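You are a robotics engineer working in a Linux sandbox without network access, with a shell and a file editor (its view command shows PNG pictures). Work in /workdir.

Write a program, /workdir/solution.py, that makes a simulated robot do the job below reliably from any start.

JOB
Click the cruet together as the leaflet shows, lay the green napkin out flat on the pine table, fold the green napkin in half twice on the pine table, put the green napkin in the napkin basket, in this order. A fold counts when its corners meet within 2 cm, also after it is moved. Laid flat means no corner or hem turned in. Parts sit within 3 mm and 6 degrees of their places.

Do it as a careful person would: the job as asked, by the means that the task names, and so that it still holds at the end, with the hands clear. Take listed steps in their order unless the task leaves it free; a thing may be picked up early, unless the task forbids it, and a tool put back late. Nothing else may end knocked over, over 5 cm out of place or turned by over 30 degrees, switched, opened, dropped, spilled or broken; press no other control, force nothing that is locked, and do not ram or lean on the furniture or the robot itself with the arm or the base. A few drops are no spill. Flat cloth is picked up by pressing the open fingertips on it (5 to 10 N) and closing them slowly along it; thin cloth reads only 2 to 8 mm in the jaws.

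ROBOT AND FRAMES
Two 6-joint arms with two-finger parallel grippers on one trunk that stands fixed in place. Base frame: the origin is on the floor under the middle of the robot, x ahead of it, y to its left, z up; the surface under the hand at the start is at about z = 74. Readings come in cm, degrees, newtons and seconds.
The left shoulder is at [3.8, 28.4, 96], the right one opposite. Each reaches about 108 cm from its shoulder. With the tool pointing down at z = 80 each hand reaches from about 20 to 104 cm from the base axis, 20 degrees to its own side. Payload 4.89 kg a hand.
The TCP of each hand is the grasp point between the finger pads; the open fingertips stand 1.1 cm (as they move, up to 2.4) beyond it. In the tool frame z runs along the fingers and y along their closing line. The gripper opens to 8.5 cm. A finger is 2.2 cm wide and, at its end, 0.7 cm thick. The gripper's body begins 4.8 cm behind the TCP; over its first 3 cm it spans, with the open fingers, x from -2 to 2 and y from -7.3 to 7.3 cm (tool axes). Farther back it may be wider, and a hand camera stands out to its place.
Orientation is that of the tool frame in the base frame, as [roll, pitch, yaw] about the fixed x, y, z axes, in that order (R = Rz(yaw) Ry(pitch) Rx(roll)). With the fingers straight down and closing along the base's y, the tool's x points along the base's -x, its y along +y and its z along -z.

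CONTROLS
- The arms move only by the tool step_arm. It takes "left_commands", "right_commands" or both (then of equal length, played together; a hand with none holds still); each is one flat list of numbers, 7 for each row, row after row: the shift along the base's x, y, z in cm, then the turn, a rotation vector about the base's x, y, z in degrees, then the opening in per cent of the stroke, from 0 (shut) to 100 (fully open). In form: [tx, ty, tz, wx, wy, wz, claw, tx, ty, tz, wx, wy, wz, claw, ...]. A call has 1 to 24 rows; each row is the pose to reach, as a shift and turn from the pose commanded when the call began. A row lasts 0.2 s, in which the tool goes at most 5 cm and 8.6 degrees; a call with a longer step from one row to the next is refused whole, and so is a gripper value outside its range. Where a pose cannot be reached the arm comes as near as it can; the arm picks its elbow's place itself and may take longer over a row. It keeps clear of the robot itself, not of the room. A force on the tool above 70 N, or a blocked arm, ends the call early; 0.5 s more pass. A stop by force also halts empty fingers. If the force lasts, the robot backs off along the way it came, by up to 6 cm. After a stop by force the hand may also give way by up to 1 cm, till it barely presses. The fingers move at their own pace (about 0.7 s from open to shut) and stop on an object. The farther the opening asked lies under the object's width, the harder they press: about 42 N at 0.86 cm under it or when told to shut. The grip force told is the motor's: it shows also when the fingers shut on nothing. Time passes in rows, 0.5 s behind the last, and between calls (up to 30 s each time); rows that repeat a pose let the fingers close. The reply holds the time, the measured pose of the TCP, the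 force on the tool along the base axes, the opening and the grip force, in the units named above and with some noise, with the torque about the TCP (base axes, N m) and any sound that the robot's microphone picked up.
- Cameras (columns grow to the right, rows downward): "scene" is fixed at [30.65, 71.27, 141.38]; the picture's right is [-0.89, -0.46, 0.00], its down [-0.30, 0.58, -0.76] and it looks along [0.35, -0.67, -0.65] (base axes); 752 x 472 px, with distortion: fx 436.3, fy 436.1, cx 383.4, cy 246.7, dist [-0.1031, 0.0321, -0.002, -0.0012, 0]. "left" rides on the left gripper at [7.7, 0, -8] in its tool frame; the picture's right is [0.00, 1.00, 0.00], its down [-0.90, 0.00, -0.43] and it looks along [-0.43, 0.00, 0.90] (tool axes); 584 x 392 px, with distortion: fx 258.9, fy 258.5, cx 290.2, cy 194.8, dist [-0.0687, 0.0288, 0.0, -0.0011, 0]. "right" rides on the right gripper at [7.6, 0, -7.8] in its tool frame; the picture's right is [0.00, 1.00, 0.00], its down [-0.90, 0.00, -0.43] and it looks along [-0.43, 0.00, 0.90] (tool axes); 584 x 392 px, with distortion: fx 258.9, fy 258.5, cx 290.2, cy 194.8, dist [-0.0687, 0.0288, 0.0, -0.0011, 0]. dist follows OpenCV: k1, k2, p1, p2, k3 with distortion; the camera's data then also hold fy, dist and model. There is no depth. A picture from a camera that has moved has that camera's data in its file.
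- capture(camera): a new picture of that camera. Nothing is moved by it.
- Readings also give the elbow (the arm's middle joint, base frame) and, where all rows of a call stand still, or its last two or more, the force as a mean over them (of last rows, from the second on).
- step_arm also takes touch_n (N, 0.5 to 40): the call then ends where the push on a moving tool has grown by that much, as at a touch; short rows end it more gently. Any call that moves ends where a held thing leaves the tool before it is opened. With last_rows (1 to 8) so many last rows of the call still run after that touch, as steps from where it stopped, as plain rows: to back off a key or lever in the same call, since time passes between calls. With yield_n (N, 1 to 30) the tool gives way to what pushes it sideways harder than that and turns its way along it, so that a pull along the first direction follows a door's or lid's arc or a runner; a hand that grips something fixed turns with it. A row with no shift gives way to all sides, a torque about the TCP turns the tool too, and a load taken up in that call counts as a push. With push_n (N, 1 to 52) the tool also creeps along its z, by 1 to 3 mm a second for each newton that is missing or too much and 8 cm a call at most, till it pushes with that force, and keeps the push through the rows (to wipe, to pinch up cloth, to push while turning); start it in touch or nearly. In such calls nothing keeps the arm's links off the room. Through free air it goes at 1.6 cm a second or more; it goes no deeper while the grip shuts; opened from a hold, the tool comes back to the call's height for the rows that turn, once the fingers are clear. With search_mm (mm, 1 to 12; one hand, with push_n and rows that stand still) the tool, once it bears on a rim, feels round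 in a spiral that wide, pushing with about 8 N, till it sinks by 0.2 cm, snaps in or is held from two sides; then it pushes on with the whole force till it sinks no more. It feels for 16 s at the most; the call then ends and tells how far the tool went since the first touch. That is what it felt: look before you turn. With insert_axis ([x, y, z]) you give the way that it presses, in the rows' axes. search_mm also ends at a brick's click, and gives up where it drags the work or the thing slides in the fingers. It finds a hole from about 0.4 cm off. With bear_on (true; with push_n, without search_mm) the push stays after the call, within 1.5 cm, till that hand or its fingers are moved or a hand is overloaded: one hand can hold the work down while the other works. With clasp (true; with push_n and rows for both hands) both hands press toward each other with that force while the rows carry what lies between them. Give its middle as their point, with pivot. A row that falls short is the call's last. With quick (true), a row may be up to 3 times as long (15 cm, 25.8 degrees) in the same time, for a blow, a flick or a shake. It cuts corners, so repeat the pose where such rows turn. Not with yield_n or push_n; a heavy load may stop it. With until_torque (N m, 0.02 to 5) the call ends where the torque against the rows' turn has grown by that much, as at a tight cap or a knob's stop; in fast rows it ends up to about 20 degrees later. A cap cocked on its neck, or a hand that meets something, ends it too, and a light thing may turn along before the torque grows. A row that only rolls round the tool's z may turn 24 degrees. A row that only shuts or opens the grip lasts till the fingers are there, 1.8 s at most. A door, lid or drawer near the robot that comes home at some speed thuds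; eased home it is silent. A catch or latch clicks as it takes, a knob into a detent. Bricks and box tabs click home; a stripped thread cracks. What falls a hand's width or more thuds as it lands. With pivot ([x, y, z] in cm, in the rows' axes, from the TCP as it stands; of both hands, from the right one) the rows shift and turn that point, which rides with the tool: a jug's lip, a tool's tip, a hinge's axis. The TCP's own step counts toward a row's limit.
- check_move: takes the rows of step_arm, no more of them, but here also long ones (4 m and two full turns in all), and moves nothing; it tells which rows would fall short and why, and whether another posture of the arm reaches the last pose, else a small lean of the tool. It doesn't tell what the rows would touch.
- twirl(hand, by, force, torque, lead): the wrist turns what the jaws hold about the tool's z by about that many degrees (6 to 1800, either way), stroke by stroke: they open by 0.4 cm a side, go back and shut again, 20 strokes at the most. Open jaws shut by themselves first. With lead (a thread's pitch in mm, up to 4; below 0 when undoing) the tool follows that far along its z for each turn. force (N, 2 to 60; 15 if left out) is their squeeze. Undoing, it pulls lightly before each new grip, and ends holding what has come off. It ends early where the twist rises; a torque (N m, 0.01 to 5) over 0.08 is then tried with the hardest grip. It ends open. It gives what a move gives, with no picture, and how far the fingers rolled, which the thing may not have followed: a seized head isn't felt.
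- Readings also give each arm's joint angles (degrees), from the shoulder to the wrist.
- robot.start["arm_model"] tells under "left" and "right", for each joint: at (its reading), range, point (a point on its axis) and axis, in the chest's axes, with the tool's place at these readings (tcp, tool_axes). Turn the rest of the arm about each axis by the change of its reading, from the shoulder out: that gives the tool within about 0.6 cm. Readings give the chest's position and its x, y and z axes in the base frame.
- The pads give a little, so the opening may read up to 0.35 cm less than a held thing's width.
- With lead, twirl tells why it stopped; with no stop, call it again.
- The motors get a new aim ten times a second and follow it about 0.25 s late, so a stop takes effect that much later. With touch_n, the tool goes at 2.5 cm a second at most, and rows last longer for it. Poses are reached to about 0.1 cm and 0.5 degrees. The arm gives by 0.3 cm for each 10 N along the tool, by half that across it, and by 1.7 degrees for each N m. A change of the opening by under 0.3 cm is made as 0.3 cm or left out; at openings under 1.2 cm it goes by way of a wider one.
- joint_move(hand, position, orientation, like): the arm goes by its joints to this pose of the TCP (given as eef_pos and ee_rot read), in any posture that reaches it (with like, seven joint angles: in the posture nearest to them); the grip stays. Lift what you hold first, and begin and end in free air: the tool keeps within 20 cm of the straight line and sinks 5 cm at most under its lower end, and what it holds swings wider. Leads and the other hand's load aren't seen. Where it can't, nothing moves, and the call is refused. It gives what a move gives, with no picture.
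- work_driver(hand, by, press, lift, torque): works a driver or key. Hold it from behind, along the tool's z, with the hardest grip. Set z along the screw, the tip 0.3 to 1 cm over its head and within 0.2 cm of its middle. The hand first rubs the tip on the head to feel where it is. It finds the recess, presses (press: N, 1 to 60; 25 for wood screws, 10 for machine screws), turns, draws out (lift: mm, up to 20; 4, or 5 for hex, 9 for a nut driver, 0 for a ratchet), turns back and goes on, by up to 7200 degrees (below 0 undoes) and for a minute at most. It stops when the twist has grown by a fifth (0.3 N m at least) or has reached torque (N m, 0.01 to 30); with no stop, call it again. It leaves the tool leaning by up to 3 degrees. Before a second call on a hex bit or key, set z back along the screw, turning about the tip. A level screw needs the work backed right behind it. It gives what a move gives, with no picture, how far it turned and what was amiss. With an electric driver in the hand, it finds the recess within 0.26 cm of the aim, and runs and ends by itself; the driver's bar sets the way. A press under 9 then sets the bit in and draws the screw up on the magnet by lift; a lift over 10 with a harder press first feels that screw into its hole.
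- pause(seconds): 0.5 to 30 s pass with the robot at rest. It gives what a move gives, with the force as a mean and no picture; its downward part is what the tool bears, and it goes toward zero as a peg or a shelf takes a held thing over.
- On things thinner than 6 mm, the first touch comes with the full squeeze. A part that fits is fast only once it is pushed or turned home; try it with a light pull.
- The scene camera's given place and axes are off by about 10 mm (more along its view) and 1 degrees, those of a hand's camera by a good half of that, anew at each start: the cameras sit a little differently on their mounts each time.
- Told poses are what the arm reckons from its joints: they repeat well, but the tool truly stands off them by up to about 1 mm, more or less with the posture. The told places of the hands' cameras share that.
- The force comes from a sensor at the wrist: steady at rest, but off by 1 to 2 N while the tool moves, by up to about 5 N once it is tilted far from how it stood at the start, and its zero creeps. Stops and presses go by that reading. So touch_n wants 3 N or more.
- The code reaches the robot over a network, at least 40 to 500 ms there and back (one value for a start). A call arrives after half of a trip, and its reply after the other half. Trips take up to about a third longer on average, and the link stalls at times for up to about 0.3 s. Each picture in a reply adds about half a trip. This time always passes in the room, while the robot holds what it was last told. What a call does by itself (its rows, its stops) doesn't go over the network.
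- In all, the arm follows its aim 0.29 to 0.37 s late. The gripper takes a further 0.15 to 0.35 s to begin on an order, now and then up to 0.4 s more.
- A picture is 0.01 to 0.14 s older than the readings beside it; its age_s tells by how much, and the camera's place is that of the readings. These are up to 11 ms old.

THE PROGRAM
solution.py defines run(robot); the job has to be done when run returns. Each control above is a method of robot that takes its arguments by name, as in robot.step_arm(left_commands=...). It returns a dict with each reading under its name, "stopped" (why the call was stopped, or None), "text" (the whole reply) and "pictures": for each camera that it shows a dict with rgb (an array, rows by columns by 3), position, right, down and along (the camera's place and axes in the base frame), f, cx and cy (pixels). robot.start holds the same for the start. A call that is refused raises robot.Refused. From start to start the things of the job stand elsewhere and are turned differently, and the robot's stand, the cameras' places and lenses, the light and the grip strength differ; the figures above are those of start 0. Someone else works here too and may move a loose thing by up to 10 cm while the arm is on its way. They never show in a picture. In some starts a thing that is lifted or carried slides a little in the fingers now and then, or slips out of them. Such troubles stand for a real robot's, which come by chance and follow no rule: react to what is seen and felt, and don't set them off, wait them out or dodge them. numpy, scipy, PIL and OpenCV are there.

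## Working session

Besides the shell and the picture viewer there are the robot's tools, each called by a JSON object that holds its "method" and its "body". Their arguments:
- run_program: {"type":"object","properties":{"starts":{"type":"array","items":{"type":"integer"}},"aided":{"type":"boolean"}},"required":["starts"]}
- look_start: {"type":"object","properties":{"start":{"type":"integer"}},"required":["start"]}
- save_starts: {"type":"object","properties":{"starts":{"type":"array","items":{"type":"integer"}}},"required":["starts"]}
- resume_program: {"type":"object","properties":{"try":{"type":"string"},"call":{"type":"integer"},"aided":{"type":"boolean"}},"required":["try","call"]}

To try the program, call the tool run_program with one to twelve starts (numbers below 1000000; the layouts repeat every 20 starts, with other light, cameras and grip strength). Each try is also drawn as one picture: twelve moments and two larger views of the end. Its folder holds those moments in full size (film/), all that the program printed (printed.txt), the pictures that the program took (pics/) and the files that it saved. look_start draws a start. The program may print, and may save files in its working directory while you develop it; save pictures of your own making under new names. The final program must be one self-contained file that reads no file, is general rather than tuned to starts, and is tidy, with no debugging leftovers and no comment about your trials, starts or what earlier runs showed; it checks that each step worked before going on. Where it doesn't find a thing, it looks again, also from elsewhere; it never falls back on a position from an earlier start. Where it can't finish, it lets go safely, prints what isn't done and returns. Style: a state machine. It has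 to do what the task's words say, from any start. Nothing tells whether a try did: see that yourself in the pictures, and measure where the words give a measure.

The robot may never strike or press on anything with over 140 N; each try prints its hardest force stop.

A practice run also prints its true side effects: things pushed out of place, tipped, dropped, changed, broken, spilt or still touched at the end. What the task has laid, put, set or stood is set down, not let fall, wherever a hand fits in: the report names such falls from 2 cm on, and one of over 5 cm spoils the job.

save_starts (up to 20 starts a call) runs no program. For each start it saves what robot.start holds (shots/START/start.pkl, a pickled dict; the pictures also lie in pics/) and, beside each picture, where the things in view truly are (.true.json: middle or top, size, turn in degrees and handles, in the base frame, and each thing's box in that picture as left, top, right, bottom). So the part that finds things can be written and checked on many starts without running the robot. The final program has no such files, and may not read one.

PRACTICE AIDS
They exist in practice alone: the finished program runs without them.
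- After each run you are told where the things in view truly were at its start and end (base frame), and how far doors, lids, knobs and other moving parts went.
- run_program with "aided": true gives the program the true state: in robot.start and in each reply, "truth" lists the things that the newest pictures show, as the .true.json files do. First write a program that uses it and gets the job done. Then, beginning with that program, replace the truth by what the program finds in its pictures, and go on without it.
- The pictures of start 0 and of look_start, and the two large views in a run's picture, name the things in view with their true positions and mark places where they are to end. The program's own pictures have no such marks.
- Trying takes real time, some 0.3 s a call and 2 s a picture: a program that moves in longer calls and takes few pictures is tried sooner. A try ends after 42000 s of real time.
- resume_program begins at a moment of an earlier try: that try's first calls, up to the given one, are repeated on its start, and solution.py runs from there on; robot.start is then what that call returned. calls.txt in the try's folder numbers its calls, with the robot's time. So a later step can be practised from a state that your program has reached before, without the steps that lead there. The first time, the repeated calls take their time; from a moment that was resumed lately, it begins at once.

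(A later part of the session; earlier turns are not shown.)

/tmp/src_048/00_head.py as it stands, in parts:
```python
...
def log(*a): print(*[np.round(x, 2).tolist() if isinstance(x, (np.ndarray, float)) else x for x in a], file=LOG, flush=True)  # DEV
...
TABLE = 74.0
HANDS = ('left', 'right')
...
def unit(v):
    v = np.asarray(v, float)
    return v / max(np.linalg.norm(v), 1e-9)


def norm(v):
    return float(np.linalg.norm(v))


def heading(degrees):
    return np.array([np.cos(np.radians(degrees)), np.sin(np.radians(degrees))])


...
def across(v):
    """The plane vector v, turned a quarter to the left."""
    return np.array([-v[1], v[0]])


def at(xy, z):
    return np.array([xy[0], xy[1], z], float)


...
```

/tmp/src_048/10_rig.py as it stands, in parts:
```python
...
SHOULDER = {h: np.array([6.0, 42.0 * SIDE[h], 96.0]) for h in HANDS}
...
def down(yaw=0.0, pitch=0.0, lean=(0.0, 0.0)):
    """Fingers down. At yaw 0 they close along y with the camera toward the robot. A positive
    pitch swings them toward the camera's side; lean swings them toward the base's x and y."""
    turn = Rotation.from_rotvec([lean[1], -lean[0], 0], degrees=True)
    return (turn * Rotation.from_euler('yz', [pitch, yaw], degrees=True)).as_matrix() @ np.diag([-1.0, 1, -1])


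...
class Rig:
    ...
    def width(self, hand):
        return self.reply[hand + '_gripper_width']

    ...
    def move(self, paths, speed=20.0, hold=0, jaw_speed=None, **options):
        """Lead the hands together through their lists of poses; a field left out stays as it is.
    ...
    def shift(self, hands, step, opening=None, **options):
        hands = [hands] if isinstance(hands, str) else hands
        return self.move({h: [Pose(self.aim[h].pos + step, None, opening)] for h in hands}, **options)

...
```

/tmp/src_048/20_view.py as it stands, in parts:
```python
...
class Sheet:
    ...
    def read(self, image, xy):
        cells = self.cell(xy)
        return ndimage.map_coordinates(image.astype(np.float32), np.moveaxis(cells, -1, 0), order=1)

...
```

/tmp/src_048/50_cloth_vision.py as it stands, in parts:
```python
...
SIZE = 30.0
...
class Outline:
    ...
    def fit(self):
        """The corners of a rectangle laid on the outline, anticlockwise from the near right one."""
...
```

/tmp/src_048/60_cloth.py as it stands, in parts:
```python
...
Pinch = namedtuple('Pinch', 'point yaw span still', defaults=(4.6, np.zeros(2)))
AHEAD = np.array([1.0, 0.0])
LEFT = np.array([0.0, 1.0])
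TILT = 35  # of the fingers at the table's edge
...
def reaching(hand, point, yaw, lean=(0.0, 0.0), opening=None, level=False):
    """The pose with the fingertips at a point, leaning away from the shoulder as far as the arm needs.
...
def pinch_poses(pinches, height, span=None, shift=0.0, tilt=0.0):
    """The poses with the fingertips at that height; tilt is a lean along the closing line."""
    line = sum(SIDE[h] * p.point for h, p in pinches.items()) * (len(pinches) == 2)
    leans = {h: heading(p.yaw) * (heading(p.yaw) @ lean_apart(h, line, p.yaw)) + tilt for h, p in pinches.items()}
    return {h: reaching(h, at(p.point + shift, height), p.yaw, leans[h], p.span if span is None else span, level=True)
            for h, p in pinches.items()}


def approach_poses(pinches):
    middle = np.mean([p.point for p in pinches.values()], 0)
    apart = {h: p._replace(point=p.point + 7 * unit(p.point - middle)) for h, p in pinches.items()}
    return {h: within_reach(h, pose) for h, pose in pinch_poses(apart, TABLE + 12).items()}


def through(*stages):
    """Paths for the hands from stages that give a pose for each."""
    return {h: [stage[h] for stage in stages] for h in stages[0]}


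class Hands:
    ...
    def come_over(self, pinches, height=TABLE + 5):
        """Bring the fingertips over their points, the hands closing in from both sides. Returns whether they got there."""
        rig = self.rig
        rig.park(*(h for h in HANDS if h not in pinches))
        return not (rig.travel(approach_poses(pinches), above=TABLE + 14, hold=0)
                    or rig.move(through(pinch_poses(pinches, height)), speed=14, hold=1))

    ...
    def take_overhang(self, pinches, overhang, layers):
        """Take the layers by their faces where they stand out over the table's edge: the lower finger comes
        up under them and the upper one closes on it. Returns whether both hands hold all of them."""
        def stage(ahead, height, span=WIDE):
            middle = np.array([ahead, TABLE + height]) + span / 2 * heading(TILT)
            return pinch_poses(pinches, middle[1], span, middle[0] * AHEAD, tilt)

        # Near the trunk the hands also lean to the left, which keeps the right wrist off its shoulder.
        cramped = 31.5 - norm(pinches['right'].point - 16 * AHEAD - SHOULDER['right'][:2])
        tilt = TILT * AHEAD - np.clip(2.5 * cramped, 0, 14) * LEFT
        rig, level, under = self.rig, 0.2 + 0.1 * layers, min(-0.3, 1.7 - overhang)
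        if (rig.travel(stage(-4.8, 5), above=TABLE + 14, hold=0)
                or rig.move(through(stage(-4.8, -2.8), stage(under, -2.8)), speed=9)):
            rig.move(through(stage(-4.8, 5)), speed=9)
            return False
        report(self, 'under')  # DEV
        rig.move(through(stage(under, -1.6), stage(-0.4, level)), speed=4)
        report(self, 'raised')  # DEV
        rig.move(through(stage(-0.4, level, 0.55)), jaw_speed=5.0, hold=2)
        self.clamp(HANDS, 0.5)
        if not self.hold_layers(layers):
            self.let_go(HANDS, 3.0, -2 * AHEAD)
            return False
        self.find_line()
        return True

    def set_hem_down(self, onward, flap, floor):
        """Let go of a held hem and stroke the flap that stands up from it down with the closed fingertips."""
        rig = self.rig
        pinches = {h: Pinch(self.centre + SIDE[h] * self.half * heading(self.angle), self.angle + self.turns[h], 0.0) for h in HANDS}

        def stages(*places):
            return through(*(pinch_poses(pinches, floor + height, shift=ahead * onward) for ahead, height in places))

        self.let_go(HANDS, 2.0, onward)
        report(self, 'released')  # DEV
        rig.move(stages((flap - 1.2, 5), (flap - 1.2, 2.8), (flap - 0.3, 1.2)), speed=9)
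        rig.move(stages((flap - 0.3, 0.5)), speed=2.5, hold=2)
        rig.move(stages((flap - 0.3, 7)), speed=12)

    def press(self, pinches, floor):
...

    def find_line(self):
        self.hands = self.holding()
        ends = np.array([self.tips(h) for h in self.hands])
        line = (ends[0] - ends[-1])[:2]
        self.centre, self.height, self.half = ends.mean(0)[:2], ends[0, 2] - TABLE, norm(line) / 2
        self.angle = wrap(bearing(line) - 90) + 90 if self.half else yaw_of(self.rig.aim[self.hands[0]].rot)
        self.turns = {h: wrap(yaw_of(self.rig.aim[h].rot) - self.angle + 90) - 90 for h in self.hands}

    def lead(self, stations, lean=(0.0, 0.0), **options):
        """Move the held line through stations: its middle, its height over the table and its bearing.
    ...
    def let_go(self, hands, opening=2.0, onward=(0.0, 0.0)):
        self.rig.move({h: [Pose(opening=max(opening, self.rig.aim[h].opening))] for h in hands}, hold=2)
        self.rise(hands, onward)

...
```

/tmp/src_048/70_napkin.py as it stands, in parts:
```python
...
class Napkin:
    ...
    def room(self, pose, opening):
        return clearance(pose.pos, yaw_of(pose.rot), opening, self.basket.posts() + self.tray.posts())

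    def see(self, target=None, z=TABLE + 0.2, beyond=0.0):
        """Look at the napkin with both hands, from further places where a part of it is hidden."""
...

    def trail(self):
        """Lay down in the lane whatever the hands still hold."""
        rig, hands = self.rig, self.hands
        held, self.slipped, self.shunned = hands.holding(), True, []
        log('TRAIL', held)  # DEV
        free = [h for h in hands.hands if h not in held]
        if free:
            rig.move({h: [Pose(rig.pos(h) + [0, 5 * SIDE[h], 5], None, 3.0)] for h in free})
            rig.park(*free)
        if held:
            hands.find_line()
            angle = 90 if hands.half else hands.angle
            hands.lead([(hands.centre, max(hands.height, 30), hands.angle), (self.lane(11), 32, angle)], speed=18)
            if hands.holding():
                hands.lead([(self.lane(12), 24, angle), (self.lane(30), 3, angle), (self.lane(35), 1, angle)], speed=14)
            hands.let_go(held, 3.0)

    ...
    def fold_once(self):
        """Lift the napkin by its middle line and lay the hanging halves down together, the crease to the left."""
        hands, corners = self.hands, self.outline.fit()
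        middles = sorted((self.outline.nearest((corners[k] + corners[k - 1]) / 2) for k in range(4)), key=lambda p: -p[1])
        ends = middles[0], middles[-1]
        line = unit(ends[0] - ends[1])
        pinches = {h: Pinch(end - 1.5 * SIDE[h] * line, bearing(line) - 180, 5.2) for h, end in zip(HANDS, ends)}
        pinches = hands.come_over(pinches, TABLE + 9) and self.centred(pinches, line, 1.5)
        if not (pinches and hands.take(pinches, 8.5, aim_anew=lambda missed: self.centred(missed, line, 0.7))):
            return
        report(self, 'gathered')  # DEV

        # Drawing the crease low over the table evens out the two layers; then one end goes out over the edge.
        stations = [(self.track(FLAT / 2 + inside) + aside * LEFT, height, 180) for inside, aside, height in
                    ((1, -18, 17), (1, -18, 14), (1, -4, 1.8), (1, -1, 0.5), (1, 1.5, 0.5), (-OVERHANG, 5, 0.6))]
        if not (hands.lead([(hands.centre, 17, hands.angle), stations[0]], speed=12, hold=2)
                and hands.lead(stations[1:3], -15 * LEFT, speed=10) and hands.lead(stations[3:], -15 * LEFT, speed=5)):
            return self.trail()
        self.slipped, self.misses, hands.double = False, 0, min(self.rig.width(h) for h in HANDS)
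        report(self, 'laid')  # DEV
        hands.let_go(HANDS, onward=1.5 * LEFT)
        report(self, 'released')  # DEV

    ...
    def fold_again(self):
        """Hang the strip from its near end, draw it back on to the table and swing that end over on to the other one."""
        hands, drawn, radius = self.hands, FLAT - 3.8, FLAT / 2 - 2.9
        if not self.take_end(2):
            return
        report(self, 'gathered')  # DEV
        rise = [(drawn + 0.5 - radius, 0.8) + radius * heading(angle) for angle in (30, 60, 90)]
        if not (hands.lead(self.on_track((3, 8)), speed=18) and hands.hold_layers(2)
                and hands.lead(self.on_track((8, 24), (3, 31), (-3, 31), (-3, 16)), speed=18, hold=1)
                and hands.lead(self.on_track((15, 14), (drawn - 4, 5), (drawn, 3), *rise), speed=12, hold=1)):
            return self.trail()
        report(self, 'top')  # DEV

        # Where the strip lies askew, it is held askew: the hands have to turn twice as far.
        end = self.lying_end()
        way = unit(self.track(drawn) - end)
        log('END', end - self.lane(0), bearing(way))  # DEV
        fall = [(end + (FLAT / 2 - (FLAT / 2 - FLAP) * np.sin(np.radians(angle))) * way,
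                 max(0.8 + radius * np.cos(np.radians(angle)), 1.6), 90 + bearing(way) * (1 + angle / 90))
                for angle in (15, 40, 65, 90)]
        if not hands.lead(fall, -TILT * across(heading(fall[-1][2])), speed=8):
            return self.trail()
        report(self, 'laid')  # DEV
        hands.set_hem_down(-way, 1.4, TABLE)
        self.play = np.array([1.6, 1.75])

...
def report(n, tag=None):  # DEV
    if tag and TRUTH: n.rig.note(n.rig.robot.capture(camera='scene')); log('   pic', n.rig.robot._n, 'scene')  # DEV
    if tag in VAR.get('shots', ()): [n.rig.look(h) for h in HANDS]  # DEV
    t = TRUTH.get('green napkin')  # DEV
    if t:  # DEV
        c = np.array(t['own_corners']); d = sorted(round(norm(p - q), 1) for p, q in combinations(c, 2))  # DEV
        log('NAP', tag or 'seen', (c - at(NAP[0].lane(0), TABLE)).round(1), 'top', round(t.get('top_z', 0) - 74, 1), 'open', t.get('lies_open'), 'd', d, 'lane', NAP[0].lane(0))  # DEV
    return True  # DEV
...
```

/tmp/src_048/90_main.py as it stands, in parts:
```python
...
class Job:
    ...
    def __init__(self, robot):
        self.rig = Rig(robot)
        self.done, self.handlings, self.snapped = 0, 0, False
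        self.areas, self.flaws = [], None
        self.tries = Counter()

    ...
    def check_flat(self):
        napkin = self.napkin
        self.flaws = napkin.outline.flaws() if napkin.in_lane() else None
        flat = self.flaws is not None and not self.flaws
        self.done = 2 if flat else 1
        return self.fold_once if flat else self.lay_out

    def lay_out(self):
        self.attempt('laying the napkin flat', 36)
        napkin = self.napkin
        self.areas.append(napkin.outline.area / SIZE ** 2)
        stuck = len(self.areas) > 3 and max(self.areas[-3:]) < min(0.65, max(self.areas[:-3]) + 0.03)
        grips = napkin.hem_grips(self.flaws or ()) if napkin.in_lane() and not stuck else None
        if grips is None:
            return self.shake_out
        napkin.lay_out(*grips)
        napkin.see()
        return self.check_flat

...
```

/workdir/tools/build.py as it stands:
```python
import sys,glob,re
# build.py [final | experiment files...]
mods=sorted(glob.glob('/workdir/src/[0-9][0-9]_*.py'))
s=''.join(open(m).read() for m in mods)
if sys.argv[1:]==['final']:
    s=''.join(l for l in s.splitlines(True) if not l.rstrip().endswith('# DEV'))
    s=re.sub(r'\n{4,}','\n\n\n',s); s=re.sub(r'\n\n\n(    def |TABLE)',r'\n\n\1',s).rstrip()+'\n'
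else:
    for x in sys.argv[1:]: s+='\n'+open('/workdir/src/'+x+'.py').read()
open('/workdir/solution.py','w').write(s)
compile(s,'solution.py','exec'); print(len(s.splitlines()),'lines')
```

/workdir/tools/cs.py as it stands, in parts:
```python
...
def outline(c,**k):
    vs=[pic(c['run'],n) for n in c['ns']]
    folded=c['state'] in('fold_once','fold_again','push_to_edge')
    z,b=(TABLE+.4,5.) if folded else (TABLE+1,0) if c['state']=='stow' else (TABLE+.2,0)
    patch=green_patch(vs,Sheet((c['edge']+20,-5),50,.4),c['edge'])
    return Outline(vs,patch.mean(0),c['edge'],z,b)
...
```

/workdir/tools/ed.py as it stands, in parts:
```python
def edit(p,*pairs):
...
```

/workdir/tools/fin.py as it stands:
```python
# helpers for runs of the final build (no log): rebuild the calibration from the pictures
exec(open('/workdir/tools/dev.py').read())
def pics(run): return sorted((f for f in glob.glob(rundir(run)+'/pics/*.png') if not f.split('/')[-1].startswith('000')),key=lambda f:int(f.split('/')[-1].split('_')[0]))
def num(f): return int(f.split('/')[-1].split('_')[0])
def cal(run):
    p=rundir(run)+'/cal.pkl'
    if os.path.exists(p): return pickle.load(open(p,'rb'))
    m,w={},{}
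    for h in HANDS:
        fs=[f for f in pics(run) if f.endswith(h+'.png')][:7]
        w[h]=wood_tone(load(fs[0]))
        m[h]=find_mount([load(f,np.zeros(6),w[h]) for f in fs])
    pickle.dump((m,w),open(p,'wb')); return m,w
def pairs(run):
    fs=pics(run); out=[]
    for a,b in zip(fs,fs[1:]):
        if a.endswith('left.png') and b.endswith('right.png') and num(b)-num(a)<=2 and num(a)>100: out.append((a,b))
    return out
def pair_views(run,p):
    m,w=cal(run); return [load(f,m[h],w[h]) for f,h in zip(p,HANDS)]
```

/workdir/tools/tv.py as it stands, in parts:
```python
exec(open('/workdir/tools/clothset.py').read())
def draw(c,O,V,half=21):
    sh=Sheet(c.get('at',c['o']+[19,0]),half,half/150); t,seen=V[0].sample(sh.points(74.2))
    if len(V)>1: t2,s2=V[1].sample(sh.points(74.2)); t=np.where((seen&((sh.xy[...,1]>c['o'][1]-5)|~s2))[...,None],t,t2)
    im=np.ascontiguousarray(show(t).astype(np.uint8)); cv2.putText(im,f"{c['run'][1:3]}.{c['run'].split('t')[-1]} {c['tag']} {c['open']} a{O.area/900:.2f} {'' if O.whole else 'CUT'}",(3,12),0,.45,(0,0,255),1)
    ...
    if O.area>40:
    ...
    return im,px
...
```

View /workdir/v/a.png

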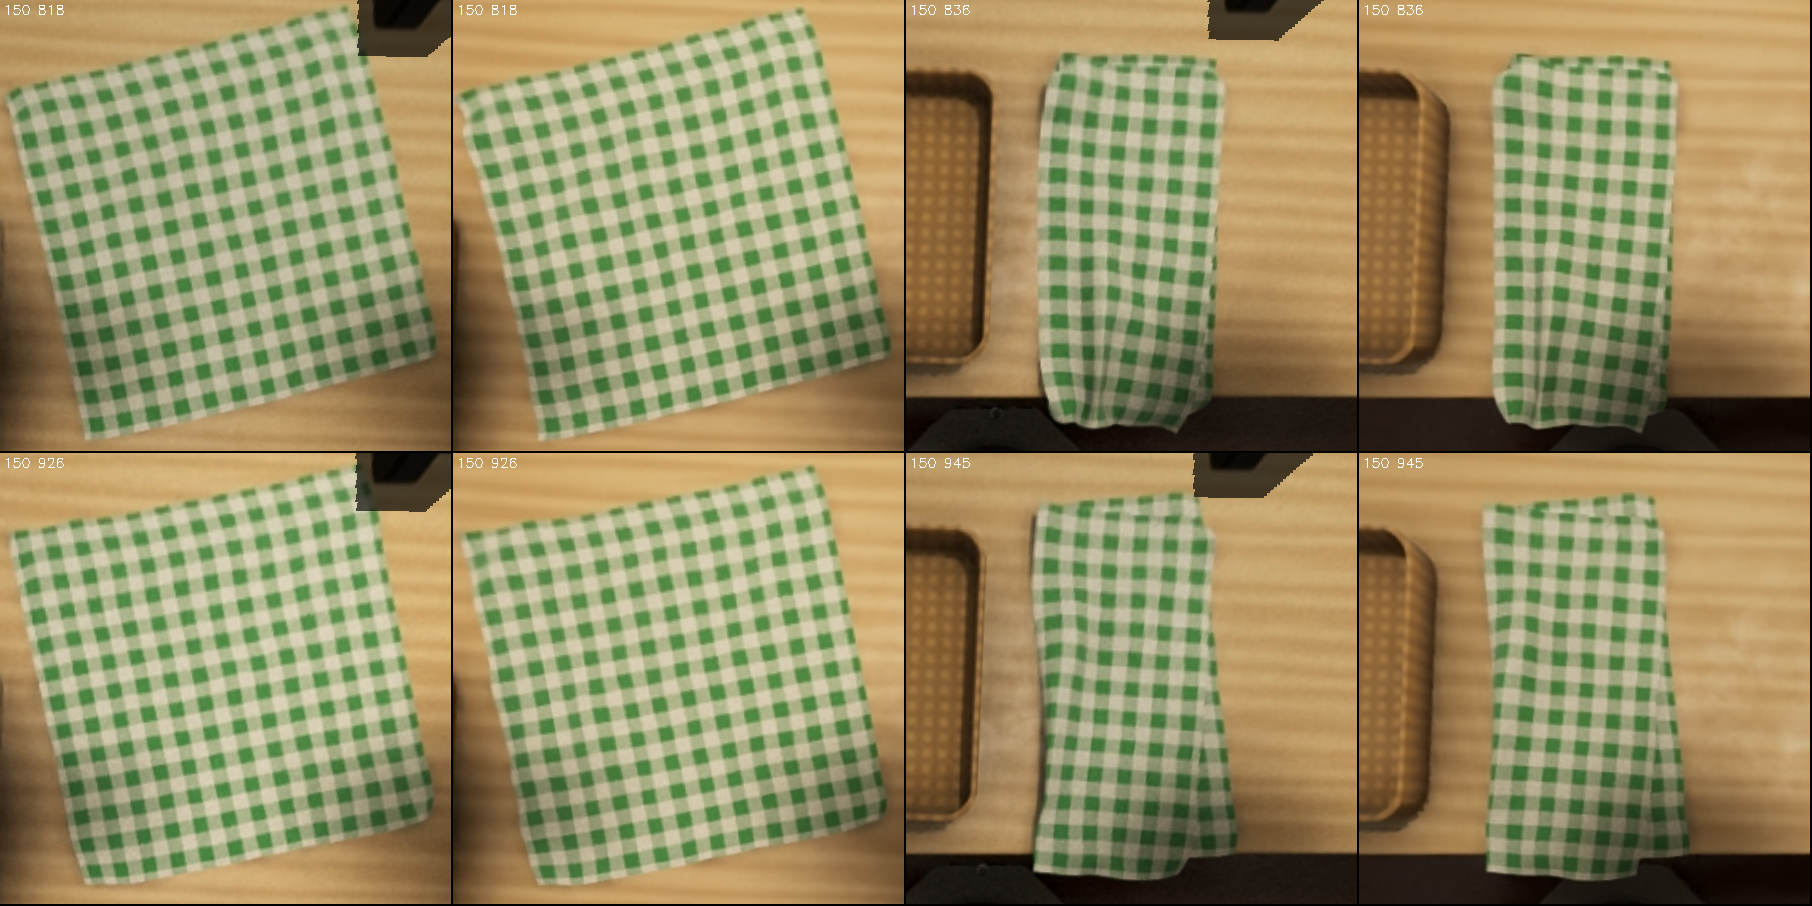

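```bash
cd /workdir; cat > /tmp/e1.py <<'EOF'
exec(open('/workdir/tools/ed.py').read())
edit('60_cloth.py',
('''def approach_poses(pinches):''','''def edge_lean(point, way):
    """The lean of hands that reach along a way at the table's edge, the right fingertips at a point.
    Near the trunk they also lean to the left, which keeps the right wrist off its shoulder."""
    cramped = 31.5 - norm(point - 16 * way - SHOULDER['right'][:2])
    return TILT * way - np.clip(2.5 * cramped, 0, 14) * LEFT


def approach_poses(pinches):'''),
('''        # Near the trunk the hands also lean to the left, which keeps the right wrist off its shoulder.
        cramped = 31.5 - norm(pinches['right'].point - 16 * AHEAD - SHOULDER['right'][:2])
        tilt = TILT * AHEAD - np.clip(2.5 * cramped, 0, 14) * LEFT
''','''        tilt = edge_lean(pinches['right'].point, AHEAD)
'''),
('''        rig.move(stages((flap - 0.3, 7)), speed=12)
''','''        rig.move(stages((flap - 0.3, 0.7), (flap + 1.2, 0.7)), speed=2.5, hold=1)
        rig.move(stages((flap + 1.2, 7)), speed=12)
'''),
('''    def find_line(self):''','''    def sweep(self, pinches, hand, step):
        """Let one hand's closed fingertips glide just over the cloth by a step, while the other hand holds it down."""
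        if self.come_over(pinches, TABLE + 4):
            poses = {h: pinch_poses(pinches, TABLE + (0.45 if h == hand else 0.05))[h] for h in HANDS}
            self.rig.move(through(poses), speed=3, hold=1)
            self.rig.shift(hand, at(step, -0.15), speed=2.5, hold=2)
            self.rise(HANDS)

    def find_line(self):'''))
edit('70_napkin.py',
('''    def trail(self):''','''    def smooth(self, flaws):
        """Stroke out the corners that have a flaw: one that is curled up stays so however the napkin is hung."""
        corners = self.outline.fit()
        for corner, opposite in zip(corners, np.roll(corners, 2, axis=0)):
            inward = unit(opposite - corner)
            hand, other = HANDS if inward[1] < 0 else HANDS[::-1]
            pinches = {hand: Pinch(corner + 6 * inward, 0.0, 0.0), other: Pinch(opposite - 9 * inward, 0.0, 0.0)}
            flawed = any(norm(corner - flaw) < 5 for flaw in flaws)
            if flawed and self.room(reaching(hand, at(corner, TABLE), 0.0), 0.0) > 0.5:
                self.hands.sweep(pinches, hand, -6.3 * inward)

    def trail(self):'''),
('''        report(self, 'gathered')  # DEV
        rise = [(drawn''','''        if self.rig.width('right') > hands.double + 0.025:  # a third layer: one of the corners is turned in
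            self.spoilt = True
            return hands.let_go(HANDS, 3.0, -2 * AHEAD)
        report(self, 'gathered')  # DEV
        rise = [(drawn'''),
('''        if not hands.lead(fall, -TILT * across(heading(fall[-1][2])), speed=8):''',
'''        centre, line = fall[-1][0], heading(fall[-1][2])
        if not hands.lead(fall, edge_lean(centre - hands.half * line, -across(line)), speed=8):'''))
edit('90_main.py',
('''        self.areas, self.flaws = [], None
''','''        self.areas, self.flaws, self.smoothed = [], None, False
'''),
('''        return self.fold_once if flat else self.lay_out
''','''        if flat:
            return self.fold_once
        return self.smooth if self.flaws and not self.smoothed else self.lay_out

    def smooth(self):
        self.napkin.smooth(self.flaws)
        self.smoothed = True
        self.napkin.see()
        return self.check_flat
'''),
('''        self.areas.append(napkin.outline.area / SIZE ** 2)
        stuck = len(self.areas) > 3 and max(self.areas[-3:]) < min(0.65, max(self.areas[:-3]) + 0.03)
''','''        self.areas.append(napkin.outline.area / SIZE ** 2)
        areas, self.smoothed = self.areas, False
        stuck = any(len(areas) > lays and max(areas[-lays:]) < min(least, max(areas[:-lays]) + 0.03)
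                    for lays, least in ((3, 0.65), (6, 1.0)))
'''))
EOF
python3 /tmp/e1.py; sed -i 's/\bslipped\b/spoilt/g' src/70_napkin.py src/90_main.py; grep -n "spoilt" src/[0-9]*.py; cat tools/mock3.py | head -70; sed -n 1,59p src/00_head.py
```

```text
src/70_napkin.py:17:        self.spoilt, self.shunned, self.unturned = False, [], 0
src/70_napkin.py:149:        held, self.spoilt, self.shunned = hands.holding(), True, []
src/70_napkin.py:215:        self.spoilt, self.misses, hands.double = False, 0, min(self.rig.width(h) for h in HANDS)
src/70_napkin.py:264:            self.spoilt = True
src/90_main.py:181:        if napkin.spoilt or napkin.misses > 1 or not folded or overhang.max() > 3.5 or self.handlings > 8:
exec(open('/workdir/tools/mock.py').read().split("if __name__")[0])
Mock.check_move=lambda s,**k:{'text':'every row is in reach'}
for j,(edge,by) in enumerate(((51.5,17.5),(31.5,22.5),(31.5,13.7),(46.5,32),(51.5,27.5),(36.5,16.3),(36.5,32.5),(46.5,37.5))):
    m=Mock(); LOG=open('log.txt','w'); r=Rig(m); o=np.array([edge,by-32]); N=Napkin(r,edge,BASKET._replace(centre=o+[15,32],yaw=2),TRAY._replace(centre=o+[16,-35],yaw=7))
    r.look=lambda h:None; N.centred=lambda p,*a:p; find_box=lambda *a:None; N.lying_end=lambda:N.track(0.2)+[0,1]; N.hands.hold_layers=lambda c:True; N.see_folded=lambda:up()
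    def up(): r.travel({h:within_reach(h,camera_pose(at(N.lane(23)+[7,12*SIDE[h]],74),46,0,3))._replace(opening=WIDE) for h in HANDS})
    for k in range(4):
        up(); N.outline=shape(N.lane(21),29.3,29.3,4+10*k); g=N.hem_grips([N.outline.corners()[k]]); N.lay_out(*g)
    up(); N.outline=shape(N.lane(21),29.3,29.3,4); t=m.o['time']; N.fold_once(); up(); N.outline=shape(N.track(13)-[0,1.5],29.3,14.5,1); ov=N.overhang(); N.fold_again(); up()
    N.outline=shape(N.track(7.5),14.6,14.5,-4); ov2=N.overhang(); N.push_to_edge(); N.outline=shape(N.track(5.3),14.6,14.5,0); ok=N.stow(); up(); N.outline=shape(N.basket.centre,14.5,14.5,3); N.press_crease(); up(); N.shake_out(0); up(); r.park(*HANDS)
    print(edge,by,m._n,ok,ov,ov2,'rest',round(m.o['time']-t),m.worst,flush=True); LOG.flush(); os.system("grep -E -B1 'CLOSE|Error|fell' log.txt | cut -c1-170 | head -8; grep -c TRAIL log.txt")
"""Click the cruet together, lay the napkin flat, fold it twice and put it in the basket.

Lengths are in cm, angles in degrees and forces in N, all in the robot's base frame.
"""
from collections import Counter, namedtuple
from itertools import combinations, permutations, product

import cv2
import numpy as np
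from scipy import ndimage
from scipy.optimize import least_squares
from scipy.spatial import cKDTree
from scipy.spatial.transform import Rotation

LOG = open('log.txt', 'w')  # DEV
def log(*a): print(*[np.round(x, 2).tolist() if isinstance(x, (np.ndarray, float)) else x for x in a], file=LOG, flush=True)  # DEV
TRUTH = {}  # DEV

TABLE = 74.0
HANDS = ('left', 'right')
SIDE = {'left': 1, 'right': -1}
WIDE = 8.5
UP = np.array([0.0, 0.0, 1.0])


class Trouble(Exception):
    """A step cannot be finished."""


def unit(v):
    v = np.asarray(v, float)
    return v / max(np.linalg.norm(v), 1e-9)


def norm(v):
    return float(np.linalg.norm(v))


def heading(degrees):
    return np.array([np.cos(np.radians(degrees)), np.sin(np.radians(degrees))])


def bearing(v):
    return float(np.degrees(np.arctan2(v[1], v[0])))


def across(v):
    """The plane vector v, turned a quarter to the left."""
    return np.array([-v[1], v[0]])


def at(xy, z):
    return np.array([xy[0], xy[1], z], float)


def wrap(degrees, period=360):
    return (degrees + period / 2) % period - period / 2
```

```bash
cd /workdir; python3 - <<'EOF'
import re,glob
for d in sorted(glob.glob('runs/04[2457]_*')):
    st='';dbl=None;last='';out=[]
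    L=open(d+'/log.txt').read().split('\n')
    for i,l in enumerate(L):
        if l.startswith('STATE'): st=l.split()[1]
        if l.startswith('#'):
            ws=re.findall(r' w([\d.]+) g([\d.]+)',l)
            if st=='fold_once' and len(ws)==2 and min(float(g) for w,g in ws)>5 and max(float(w) for w,g in ws)<0.5: dbl=min(float(w) for w,g in ws)
        if l.startswith('PINCH') and st=='fold_again':
            r=float(re.findall(r': ([\d.]+)',l)[1]); g=re.search(r'\[(.*)\]',l).group(1).split(',')[1]
            out.append(f'{r-dbl:+.2f}({g.strip()})')
    if out: print(d[5:].replace('_start',':'),*out,end='; ')
EOF
echo; sed -i 's/    up(); N.outline=shape(N.lane(21),29.3,29.3,4); t=m.o/    for a in (-14,3,14,40):\n        up(); N.outline=shape(N.lane(21),29.3,29.3,a); N.smooth(list(N.outline.corners()))\n    up(); N.outline=shape(N.lane(21),29.3,29.3,4); t=m.o/; s/N.track(0.2)+\[0,1\]/N.track(-0.3)+[0,-2.8]/' tools/mock3.py; python3 tools/build.py; cd /tmp && mkdir -p mk && cd mk && time python3 /workdir/tools/mock3.py; sed -n 1,40p /workdir/tools/mock.py
```

```text
042:60 +0.00(35.9); 042:67 +0.00(36.9); 042:78 +0.00(43.9) -0.03(43.5); 044:83 +0.00(31.0) +0.00(30.6); 044:85 +0.00(33.2); 044:88 +0.04(37.8); 044:91 +0.00(35.9); 044:92 +0.00(40.9); 044:97 +0.00(31.4); 044:98 +0.00(28.8); 045:100 +0.00(43.3) +0.00(44.1) -0.05(43.8); 045:101 +0.00(38.6); 045:102 +0.00(30.0); 045:103 +0.00(31.0); 045:106 +0.00(29.9); 045:107 +0.00(29.1); 045:109 +0.00(30.9); 045:113 +0.02(42.9); 045:114 +0.00(37.7); 045:116 +0.00(33.6); 045:119 +0.00(39.2); 047:120 +0.00(32.6); 047:124 +0.00(38.4); 047:125 +0.00(37.2); 047:128 +0.00(35.5); 047:129 +0.00(37.2); 047:130 +0.09(10.6) +0.00(41.0); 047:131 +0.00(30.7); 047:132 +0.00(33.5); 047:134 +0.00(35.5); 047:135 +0.00(34.8); 047:137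 +0.00(32.3); 047:138 +0.00(40.5); 
1914 lines
51.5 17.5 239 True [1.63 1.5 ] [-0.63  0.05] rest 176 {(99, 'left'): (-1.0, [90.0, -5.0, 77.0]), (100, 'left'): (0.3, [89.0, -4.0, 81.0])}
1
31.5 22.5 240 True [1.63 1.5 ] [-0.63  0.05] rest 177 {}
1
31.5 13.7 239 True [1.63 1.5 ] [-0.63  0.05] rest 175 {}
1
46.5 32 240 True [1.63 1.5 ] [-0.63  0.05] rest 178 {}
1
51.5 27.5 240 True [1.63 1.5 ] [-0.63  0.05] rest 179 {(99, 'left'): (0.2, [90.0, 5.0, 77.0]), (100, 'left'): (0.1, [90.0, 5.0, 78.0]), (157, 'right'): (-1.7, [93.0, -7.0, 77.0]), (158, 'right'): (0.0, [92.0, -8.0, 80.0])}
1
36.5 16.3 239 True [1.63 1.5 ] [-0.63  0.05] rest 175 {}
1
36.5 32.5 240 True [1.63 1.5 ] [-0.63  0.05] rest 178 {}
1
46.5 37.5 240 True [1.63 1.5 ] [-0.63  0.05] rest 180 {(157, 'right'): (-1.4, [88.0, 3.0, 77.0]), (158, 'right'): (-0.1, [87.0, 2.0, 80.0])}
1
exec(open('/workdir/tools/tv.py').read())
import copy
os.makedirs('/tmp/m',exist_ok=True); os.chdir('/tmp/m')
class Mock:
    Refused=ValueError
    def __init__(s):
        s.start=pickle.load(open('/workdir/shots/0/start.pkl','rb')); s.o={k:v for k,v in s.start.items()}; s._n=0; s.o['stopped']=None; s.o['text']=''; s.worst={}; s.lose=None
    def step_arm(s,**k):
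        s._n+=1; s.o=dict(s.o); T=0
        for h in HANDS:
            if h+'_commands' in k:
                R=np.array(k[h+'_commands']).reshape(-1,7); assert len(R)<=24; T=len(R)*.2+.7
                assert np.linalg.norm(np.diff(np.vstack([np.zeros(3),R[:,:3]]),axis=0),axis=1).max()<=5
                p0=np.array(s.o[h+'_eef_pos']); r0=Rotation.from_euler('xyz',s.o[h+'_ee_rot'],degrees=True)
                for row in R:
                    p=p0+row[:3]; r=Rotation.from_rotvec(row[3:6],degrees=True)*r0; m=reach_margin(h,p,r.as_matrix())
                    if m<.3: s.worst[s._n,h]=(round(m,1),p.round(0).tolist())
                s.o[h+'_eef_pos']=p.round(2).tolist(); s.o[h+'_ee_rot']=r.as_euler('xyz',degrees=True).tolist()
                s.o[h+'_gripper_width']=max(round(row[6]*.085,2),.3); s.o[h+'_grasp_force']=30 if row[6]<1 else 0
                if s.lose==h and p[2]>100 and row[6]<1: s.o[h+'_gripper_width']=0; s.lose=None
        s.o['time']=round(s.o['time']+T,1); return s.o
    def capture(s,camera): s._n+=1; return s.start
    def pause(s,seconds): return s.o
def shape(c,l,w,a=0):
    O=Outline.__new__(Outline); O.sheet=Sheet(c,30,.125); d=O.sheet.xy-c; O.mask=(abs(d@heading(a))<l/2)&(abs(d@heading(a+90))<w/2); O.area=l*w; O._trace(O.mask*np.exp(4j*np.radians(a))); return O
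def moved(O,d):
    O=copy.deepcopy(O); O.points=O.points+d; O.sheet.xy=O.sheet.xy+d; O.sheet.corner=O.sheet.corner+d; return O
if __name__=='__main__':
  C=[c for c in allcases() if c['open']<.9 and c['tag'][-1] in 't0'][::2]; OS=[(Outline(vs(c),c['o']+[19,0]),c['o']) for c in C]
  for edge,by in ((51.5,17.5),(31.5,22.5),(46.5,32),(51.5,32),(36.5,16.3),(31.5,36)):
    m=Mock(); LOG=open('log.txt','w'); r=Rig(m); o=np.array([edge,by-32]); N=Napkin(r,edge,BASKET._replace(centre=o+[15,32],yaw=2),TRAY._replace(centre=o+[16,-35],yaw=7)); none=0
    def up(): r.travel({h:within_reach(h,camera_pose(at(N.lane(23)+[0,12*SIDE[h]],74),42,0,10))._replace(opening=WIDE) for h in HANDS})
    for k,(O,o0) in enumerate(OS):
        up(); N.outline=moved(O,o-o0); p=N.hem_grips(); m.lose={3:'left',4:'right'}.get(k)
        if p: N.lay_out(p)
        else: none+=1; N.shake_out()
    t=m.o['time']; up(); N.outline=shape(N.lane(21),29.3,29.3,4); assert N.outline.flaws()==[]; N.smooth([0,1,2,3]); up(); N.fold_once(); up(); N.outline=shape(N.lane(19),14.5,29.3,3); N.fold_again(); up()
    N.outline=shape(N.lane(18)+[0,5],14.5,14.5,3); N.stow(); up(); N.outline=shape(N.basket.centre,14.5,14.5,3); N.shake_out(); up(); r.park(*HANDS)
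    print(edge,by,m._n,'t/lay',round(t/len(OS)),'rest',round(m.o['time']-t),'none',none,m.worst); LOG.flush(); os.system("grep -E -B1 'CLOSE|Error|fell' log.txt | cut -c1-170 | head -8; grep -c TRAIL log.txt")
real	0m10.133s
user	0m10.114s
sys	0m0.237s
```

```bash
cd /workdir; grep -n -A14 "def smooth" src/old_70_napkin.txt | head -40
```

```text
139:    def smooth(self, corners):
140-        """Sweep a fingertip outward just over both hems of these corners, to lay down what stands up there."""
141-        square = self.outline.fit(SIZE, SIZE)
142-        for k in corners:
143-            ways = [unit(square[k] - square[other]) for other in (k - 1, (k + 1) % 4)]
144-            hand, yaw = self.nearer_hand(square[k]), yaw_closing(sum(ways))
145-            if self.hands.come_over({hand: Pinch(square[k] - 9 * ways[0], yaw, 0.0)}, TABLE):
146-                continue
147-            path = [reaching(hand, at(square[k] + length * along - 1.3 * beside, TABLE + height), yaw, level=True)
148-                    for along, beside in (ways, ways[::-1]) for length, height in ((-10, 3.5), (-10, 0.5), (1.5, 0.5), (1.5, 3.5))]
149-            if min(self.room(pose, 0.0) for pose in path) > 0.3:
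150-                self.rig.move({hand: path}, speed=8)
151-            self.hands.rise([hand])
152-
153-    # -- folding
```

```bash
cd /workdir; sed -i 's/self.rig.shift(hand, at(step, -0.15), speed=2.5, hold=2)/self.rig.shift(hand, at(step, -0.15), speed=2.5, hold=2, touch_n=14)/' src/60_cloth.py
python3 tools/build.py && (cd /tmp/mk && python3 /workdir/tools/mock3.py | head -4); python3 tools/build.py final; python3 -m pyflakes solution.py 2>/dev/null; python3 -c "
import ast;s=open('solution.py').read();ast.parse(s);print(len(s.splitlines()),max(map(len,s.splitlines())))"; grep -nE "DEV|log\(|open\(|report\(|TRUTH|SKIP" solution.py; diff /tmp/solution_048.py solution.py; cp solution.py /tmp/solution_049.py; rm -rf /tmp/src_049; cp -r src /tmp/src_049
```

```text
1914 lines
51.5 17.5 239 True [1.63 1.5 ] [-0.63  0.05] rest 176 {(99, 'left'): (-1.0, [90.0, -5.0, 77.0]), (100, 'left'): (0.3, [89.0, -4.0, 81.0])}
1
31.5 22.5 240 True [1.63 1.5 ] [-0.63  0.05] rest 177 {}
1
1844 lines
1844 135
310:        self.tone = np.log(self.rgb + np.float32(6)) - np.float32(wood)
1105a1106,1112
> def edge_lean(point, way):
>     """The lean of hands that reach along a way at the table's edge, the right fingertips at a point.
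>     Near the trunk they also lean to the left, which keeps the right wrist off its shoulder."""
>     cramped = 31.5 - norm(point - 16 * way - SHOULDER['right'][:2])
>     return TILT * way - np.clip(2.5 * cramped, 0, 14) * LEFT
> 
> 
1193,1195c1200
<         # Near the trunk the hands also lean to the left, which keeps the right wrist off its shoulder.
<         cramped = 31.5 - norm(pinches['right'].point - 16 * AHEAD - SHOULDER['right'][:2])
<         tilt = TILT * AHEAD - np.clip(2.5 * cramped, 0, 14) * LEFT
---
>         tilt = edge_lean(pinches['right'].point, AHEAD)
1221c1226,1227
<         rig.move(stages((flap - 0.3, 7)), speed=12)
---
>         rig.move(stages((flap - 0.3, 0.7), (flap + 1.2, 0.7)), speed=2.5, hold=1)
>         rig.move(stages((flap + 1.2, 7)), speed=12)
1235a1242,1249
>     def sweep(self, pinches, hand, step):
>         """Let one hand's closed fingertips glide just over the cloth by a step, while the other hand holds it down."""
>         if self.come_over(pinches, TABLE + 4):
>             poses = {h: pinch_poses(pinches, TABLE + (0.45 if h == hand else 0.05))[h] for h in HANDS}
>             self.rig.move(through(poses), speed=3, hold=1)
>             self.rig.shift(hand, at(step, -0.15), speed=2.5, hold=2, touch_n=14)
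>             self.rise(HANDS)
> 
1314c1328
<         self.slipped, self.shunned, self.unturned = False, [], 0
---
>         self.spoilt, self.shunned, self.unturned = False, [], 0
1427a1442,1452
>     def smooth(self, flaws):
>         """Stroke out the corners that have a flaw: one that is curled up stays so however the napkin is hung."""
>         corners = self.outline.fit()
>         for corner, opposite in zip(corners, np.roll(corners, 2, axis=0)):
>             inward = unit(opposite - corner)
>             hand, other = HANDS if inward[1] < 0 else HANDS[::-1]
>             pinches = {hand: Pinch(corner + 6 * inward, 0.0, 0.0), other: Pinch(opposite - 9 * inward, 0.0, 0.0)}
>             flawed = any(norm(corner - flaw) < 5 for flaw in flaws)
>             if flawed and self.room(reaching(hand, at(corner, TABLE), 0.0), 0.0) > 0.5:
>                 self.hands.sweep(pinches, hand, -6.3 * inward)
> 
1431c1456
<         held, self.slipped, self.shunned = hands.holding(), True, []
---
>         held, self.spoilt, self.shunned = hands.holding(), True, []
1494c1519
<         self.slipped, self.misses, hands.double = False, 0, min(self.rig.width(h) for h in HANDS)
---
>         self.spoilt, self.misses, hands.double = False, 0, min(self.rig.width(h) for h in HANDS)
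1539a1565,1567
>         if self.rig.width('right') > hands.double + 0.025:  # a third layer: one of the corners is turned in
>             self.spoilt = True
>             return hands.let_go(HANDS, 3.0, -2 * AHEAD)
1552c1580,1581
<         if not hands.lead(fall, -TILT * across(heading(fall[-1][2])), speed=8):
---
>         centre, line = fall[-1][0], heading(fall[-1][2])
>         if not hands.lead(fall, edge_lean(centre - hands.half * line, -across(line)), speed=8):
1599c1628
<         self.areas, self.flaws = [], None
---
>         self.areas, self.flaws, self.smoothed = [], None, False
1719c1748,1756
<         return self.fold_once if flat else self.lay_out
---
>         if flat:
>             return self.fold_once
>         return self.smooth if self.flaws and not self.smoothed else self.lay_out
> 
>     def smooth(self):
>         self.napkin.smooth(self.flaws)
>         self.smoothed = True
>         self.napkin.see()
>         return self.check_flat
1725c1762,1764
<         stuck = len(self.areas) > 3 and max(self.areas[-3:]) < min(0.65, max(self.areas[:-3]) + 0.03)
---
>         areas, self.smoothed = self.areas, False
>         stuck = any(len(areas) > lays and max(areas[-lays:]) < min(least, max(areas[:-lays]) + 0.03)
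>                     for lays, least in ((3, 0.65), (6, 1.0)))
1756c1795
<         if napkin.slipped or napkin.misses > 1 or not folded or overhang.max() > 3.5 or self.handlings > 8:
---
>         if napkin.spoilt or napkin.misses > 1 or not folded or overhang.max() > 3.5 or self.handlings > 8:
Traceback (most recent call last):
  File "/workdir/tools/mock3.py", line 13, in <module>
    print(edge,by,m._n,ok,ov,ov2,'rest',round(m.o['time']-t),m.worst,flush=True); LOG.flush(); os.system("grep -E -B1 'CLOSE|Error|fell' log.txt | cut -c1-170 | head -8; grep -c TRAIL log.txt")
    ~~~~~^^^^^^^^^^^^^^^^^^^^^^^^^^^^^^^^^^^^^^^^^^^^^^^^^^^^^^^^^^^^^^^^^^^^^^^
BrokenPipeError: [Errno 32] Broken pipe
Exception ignored on flushing sys.stdout:
BrokenPipeError: [Errno 32] Broken pipe
```

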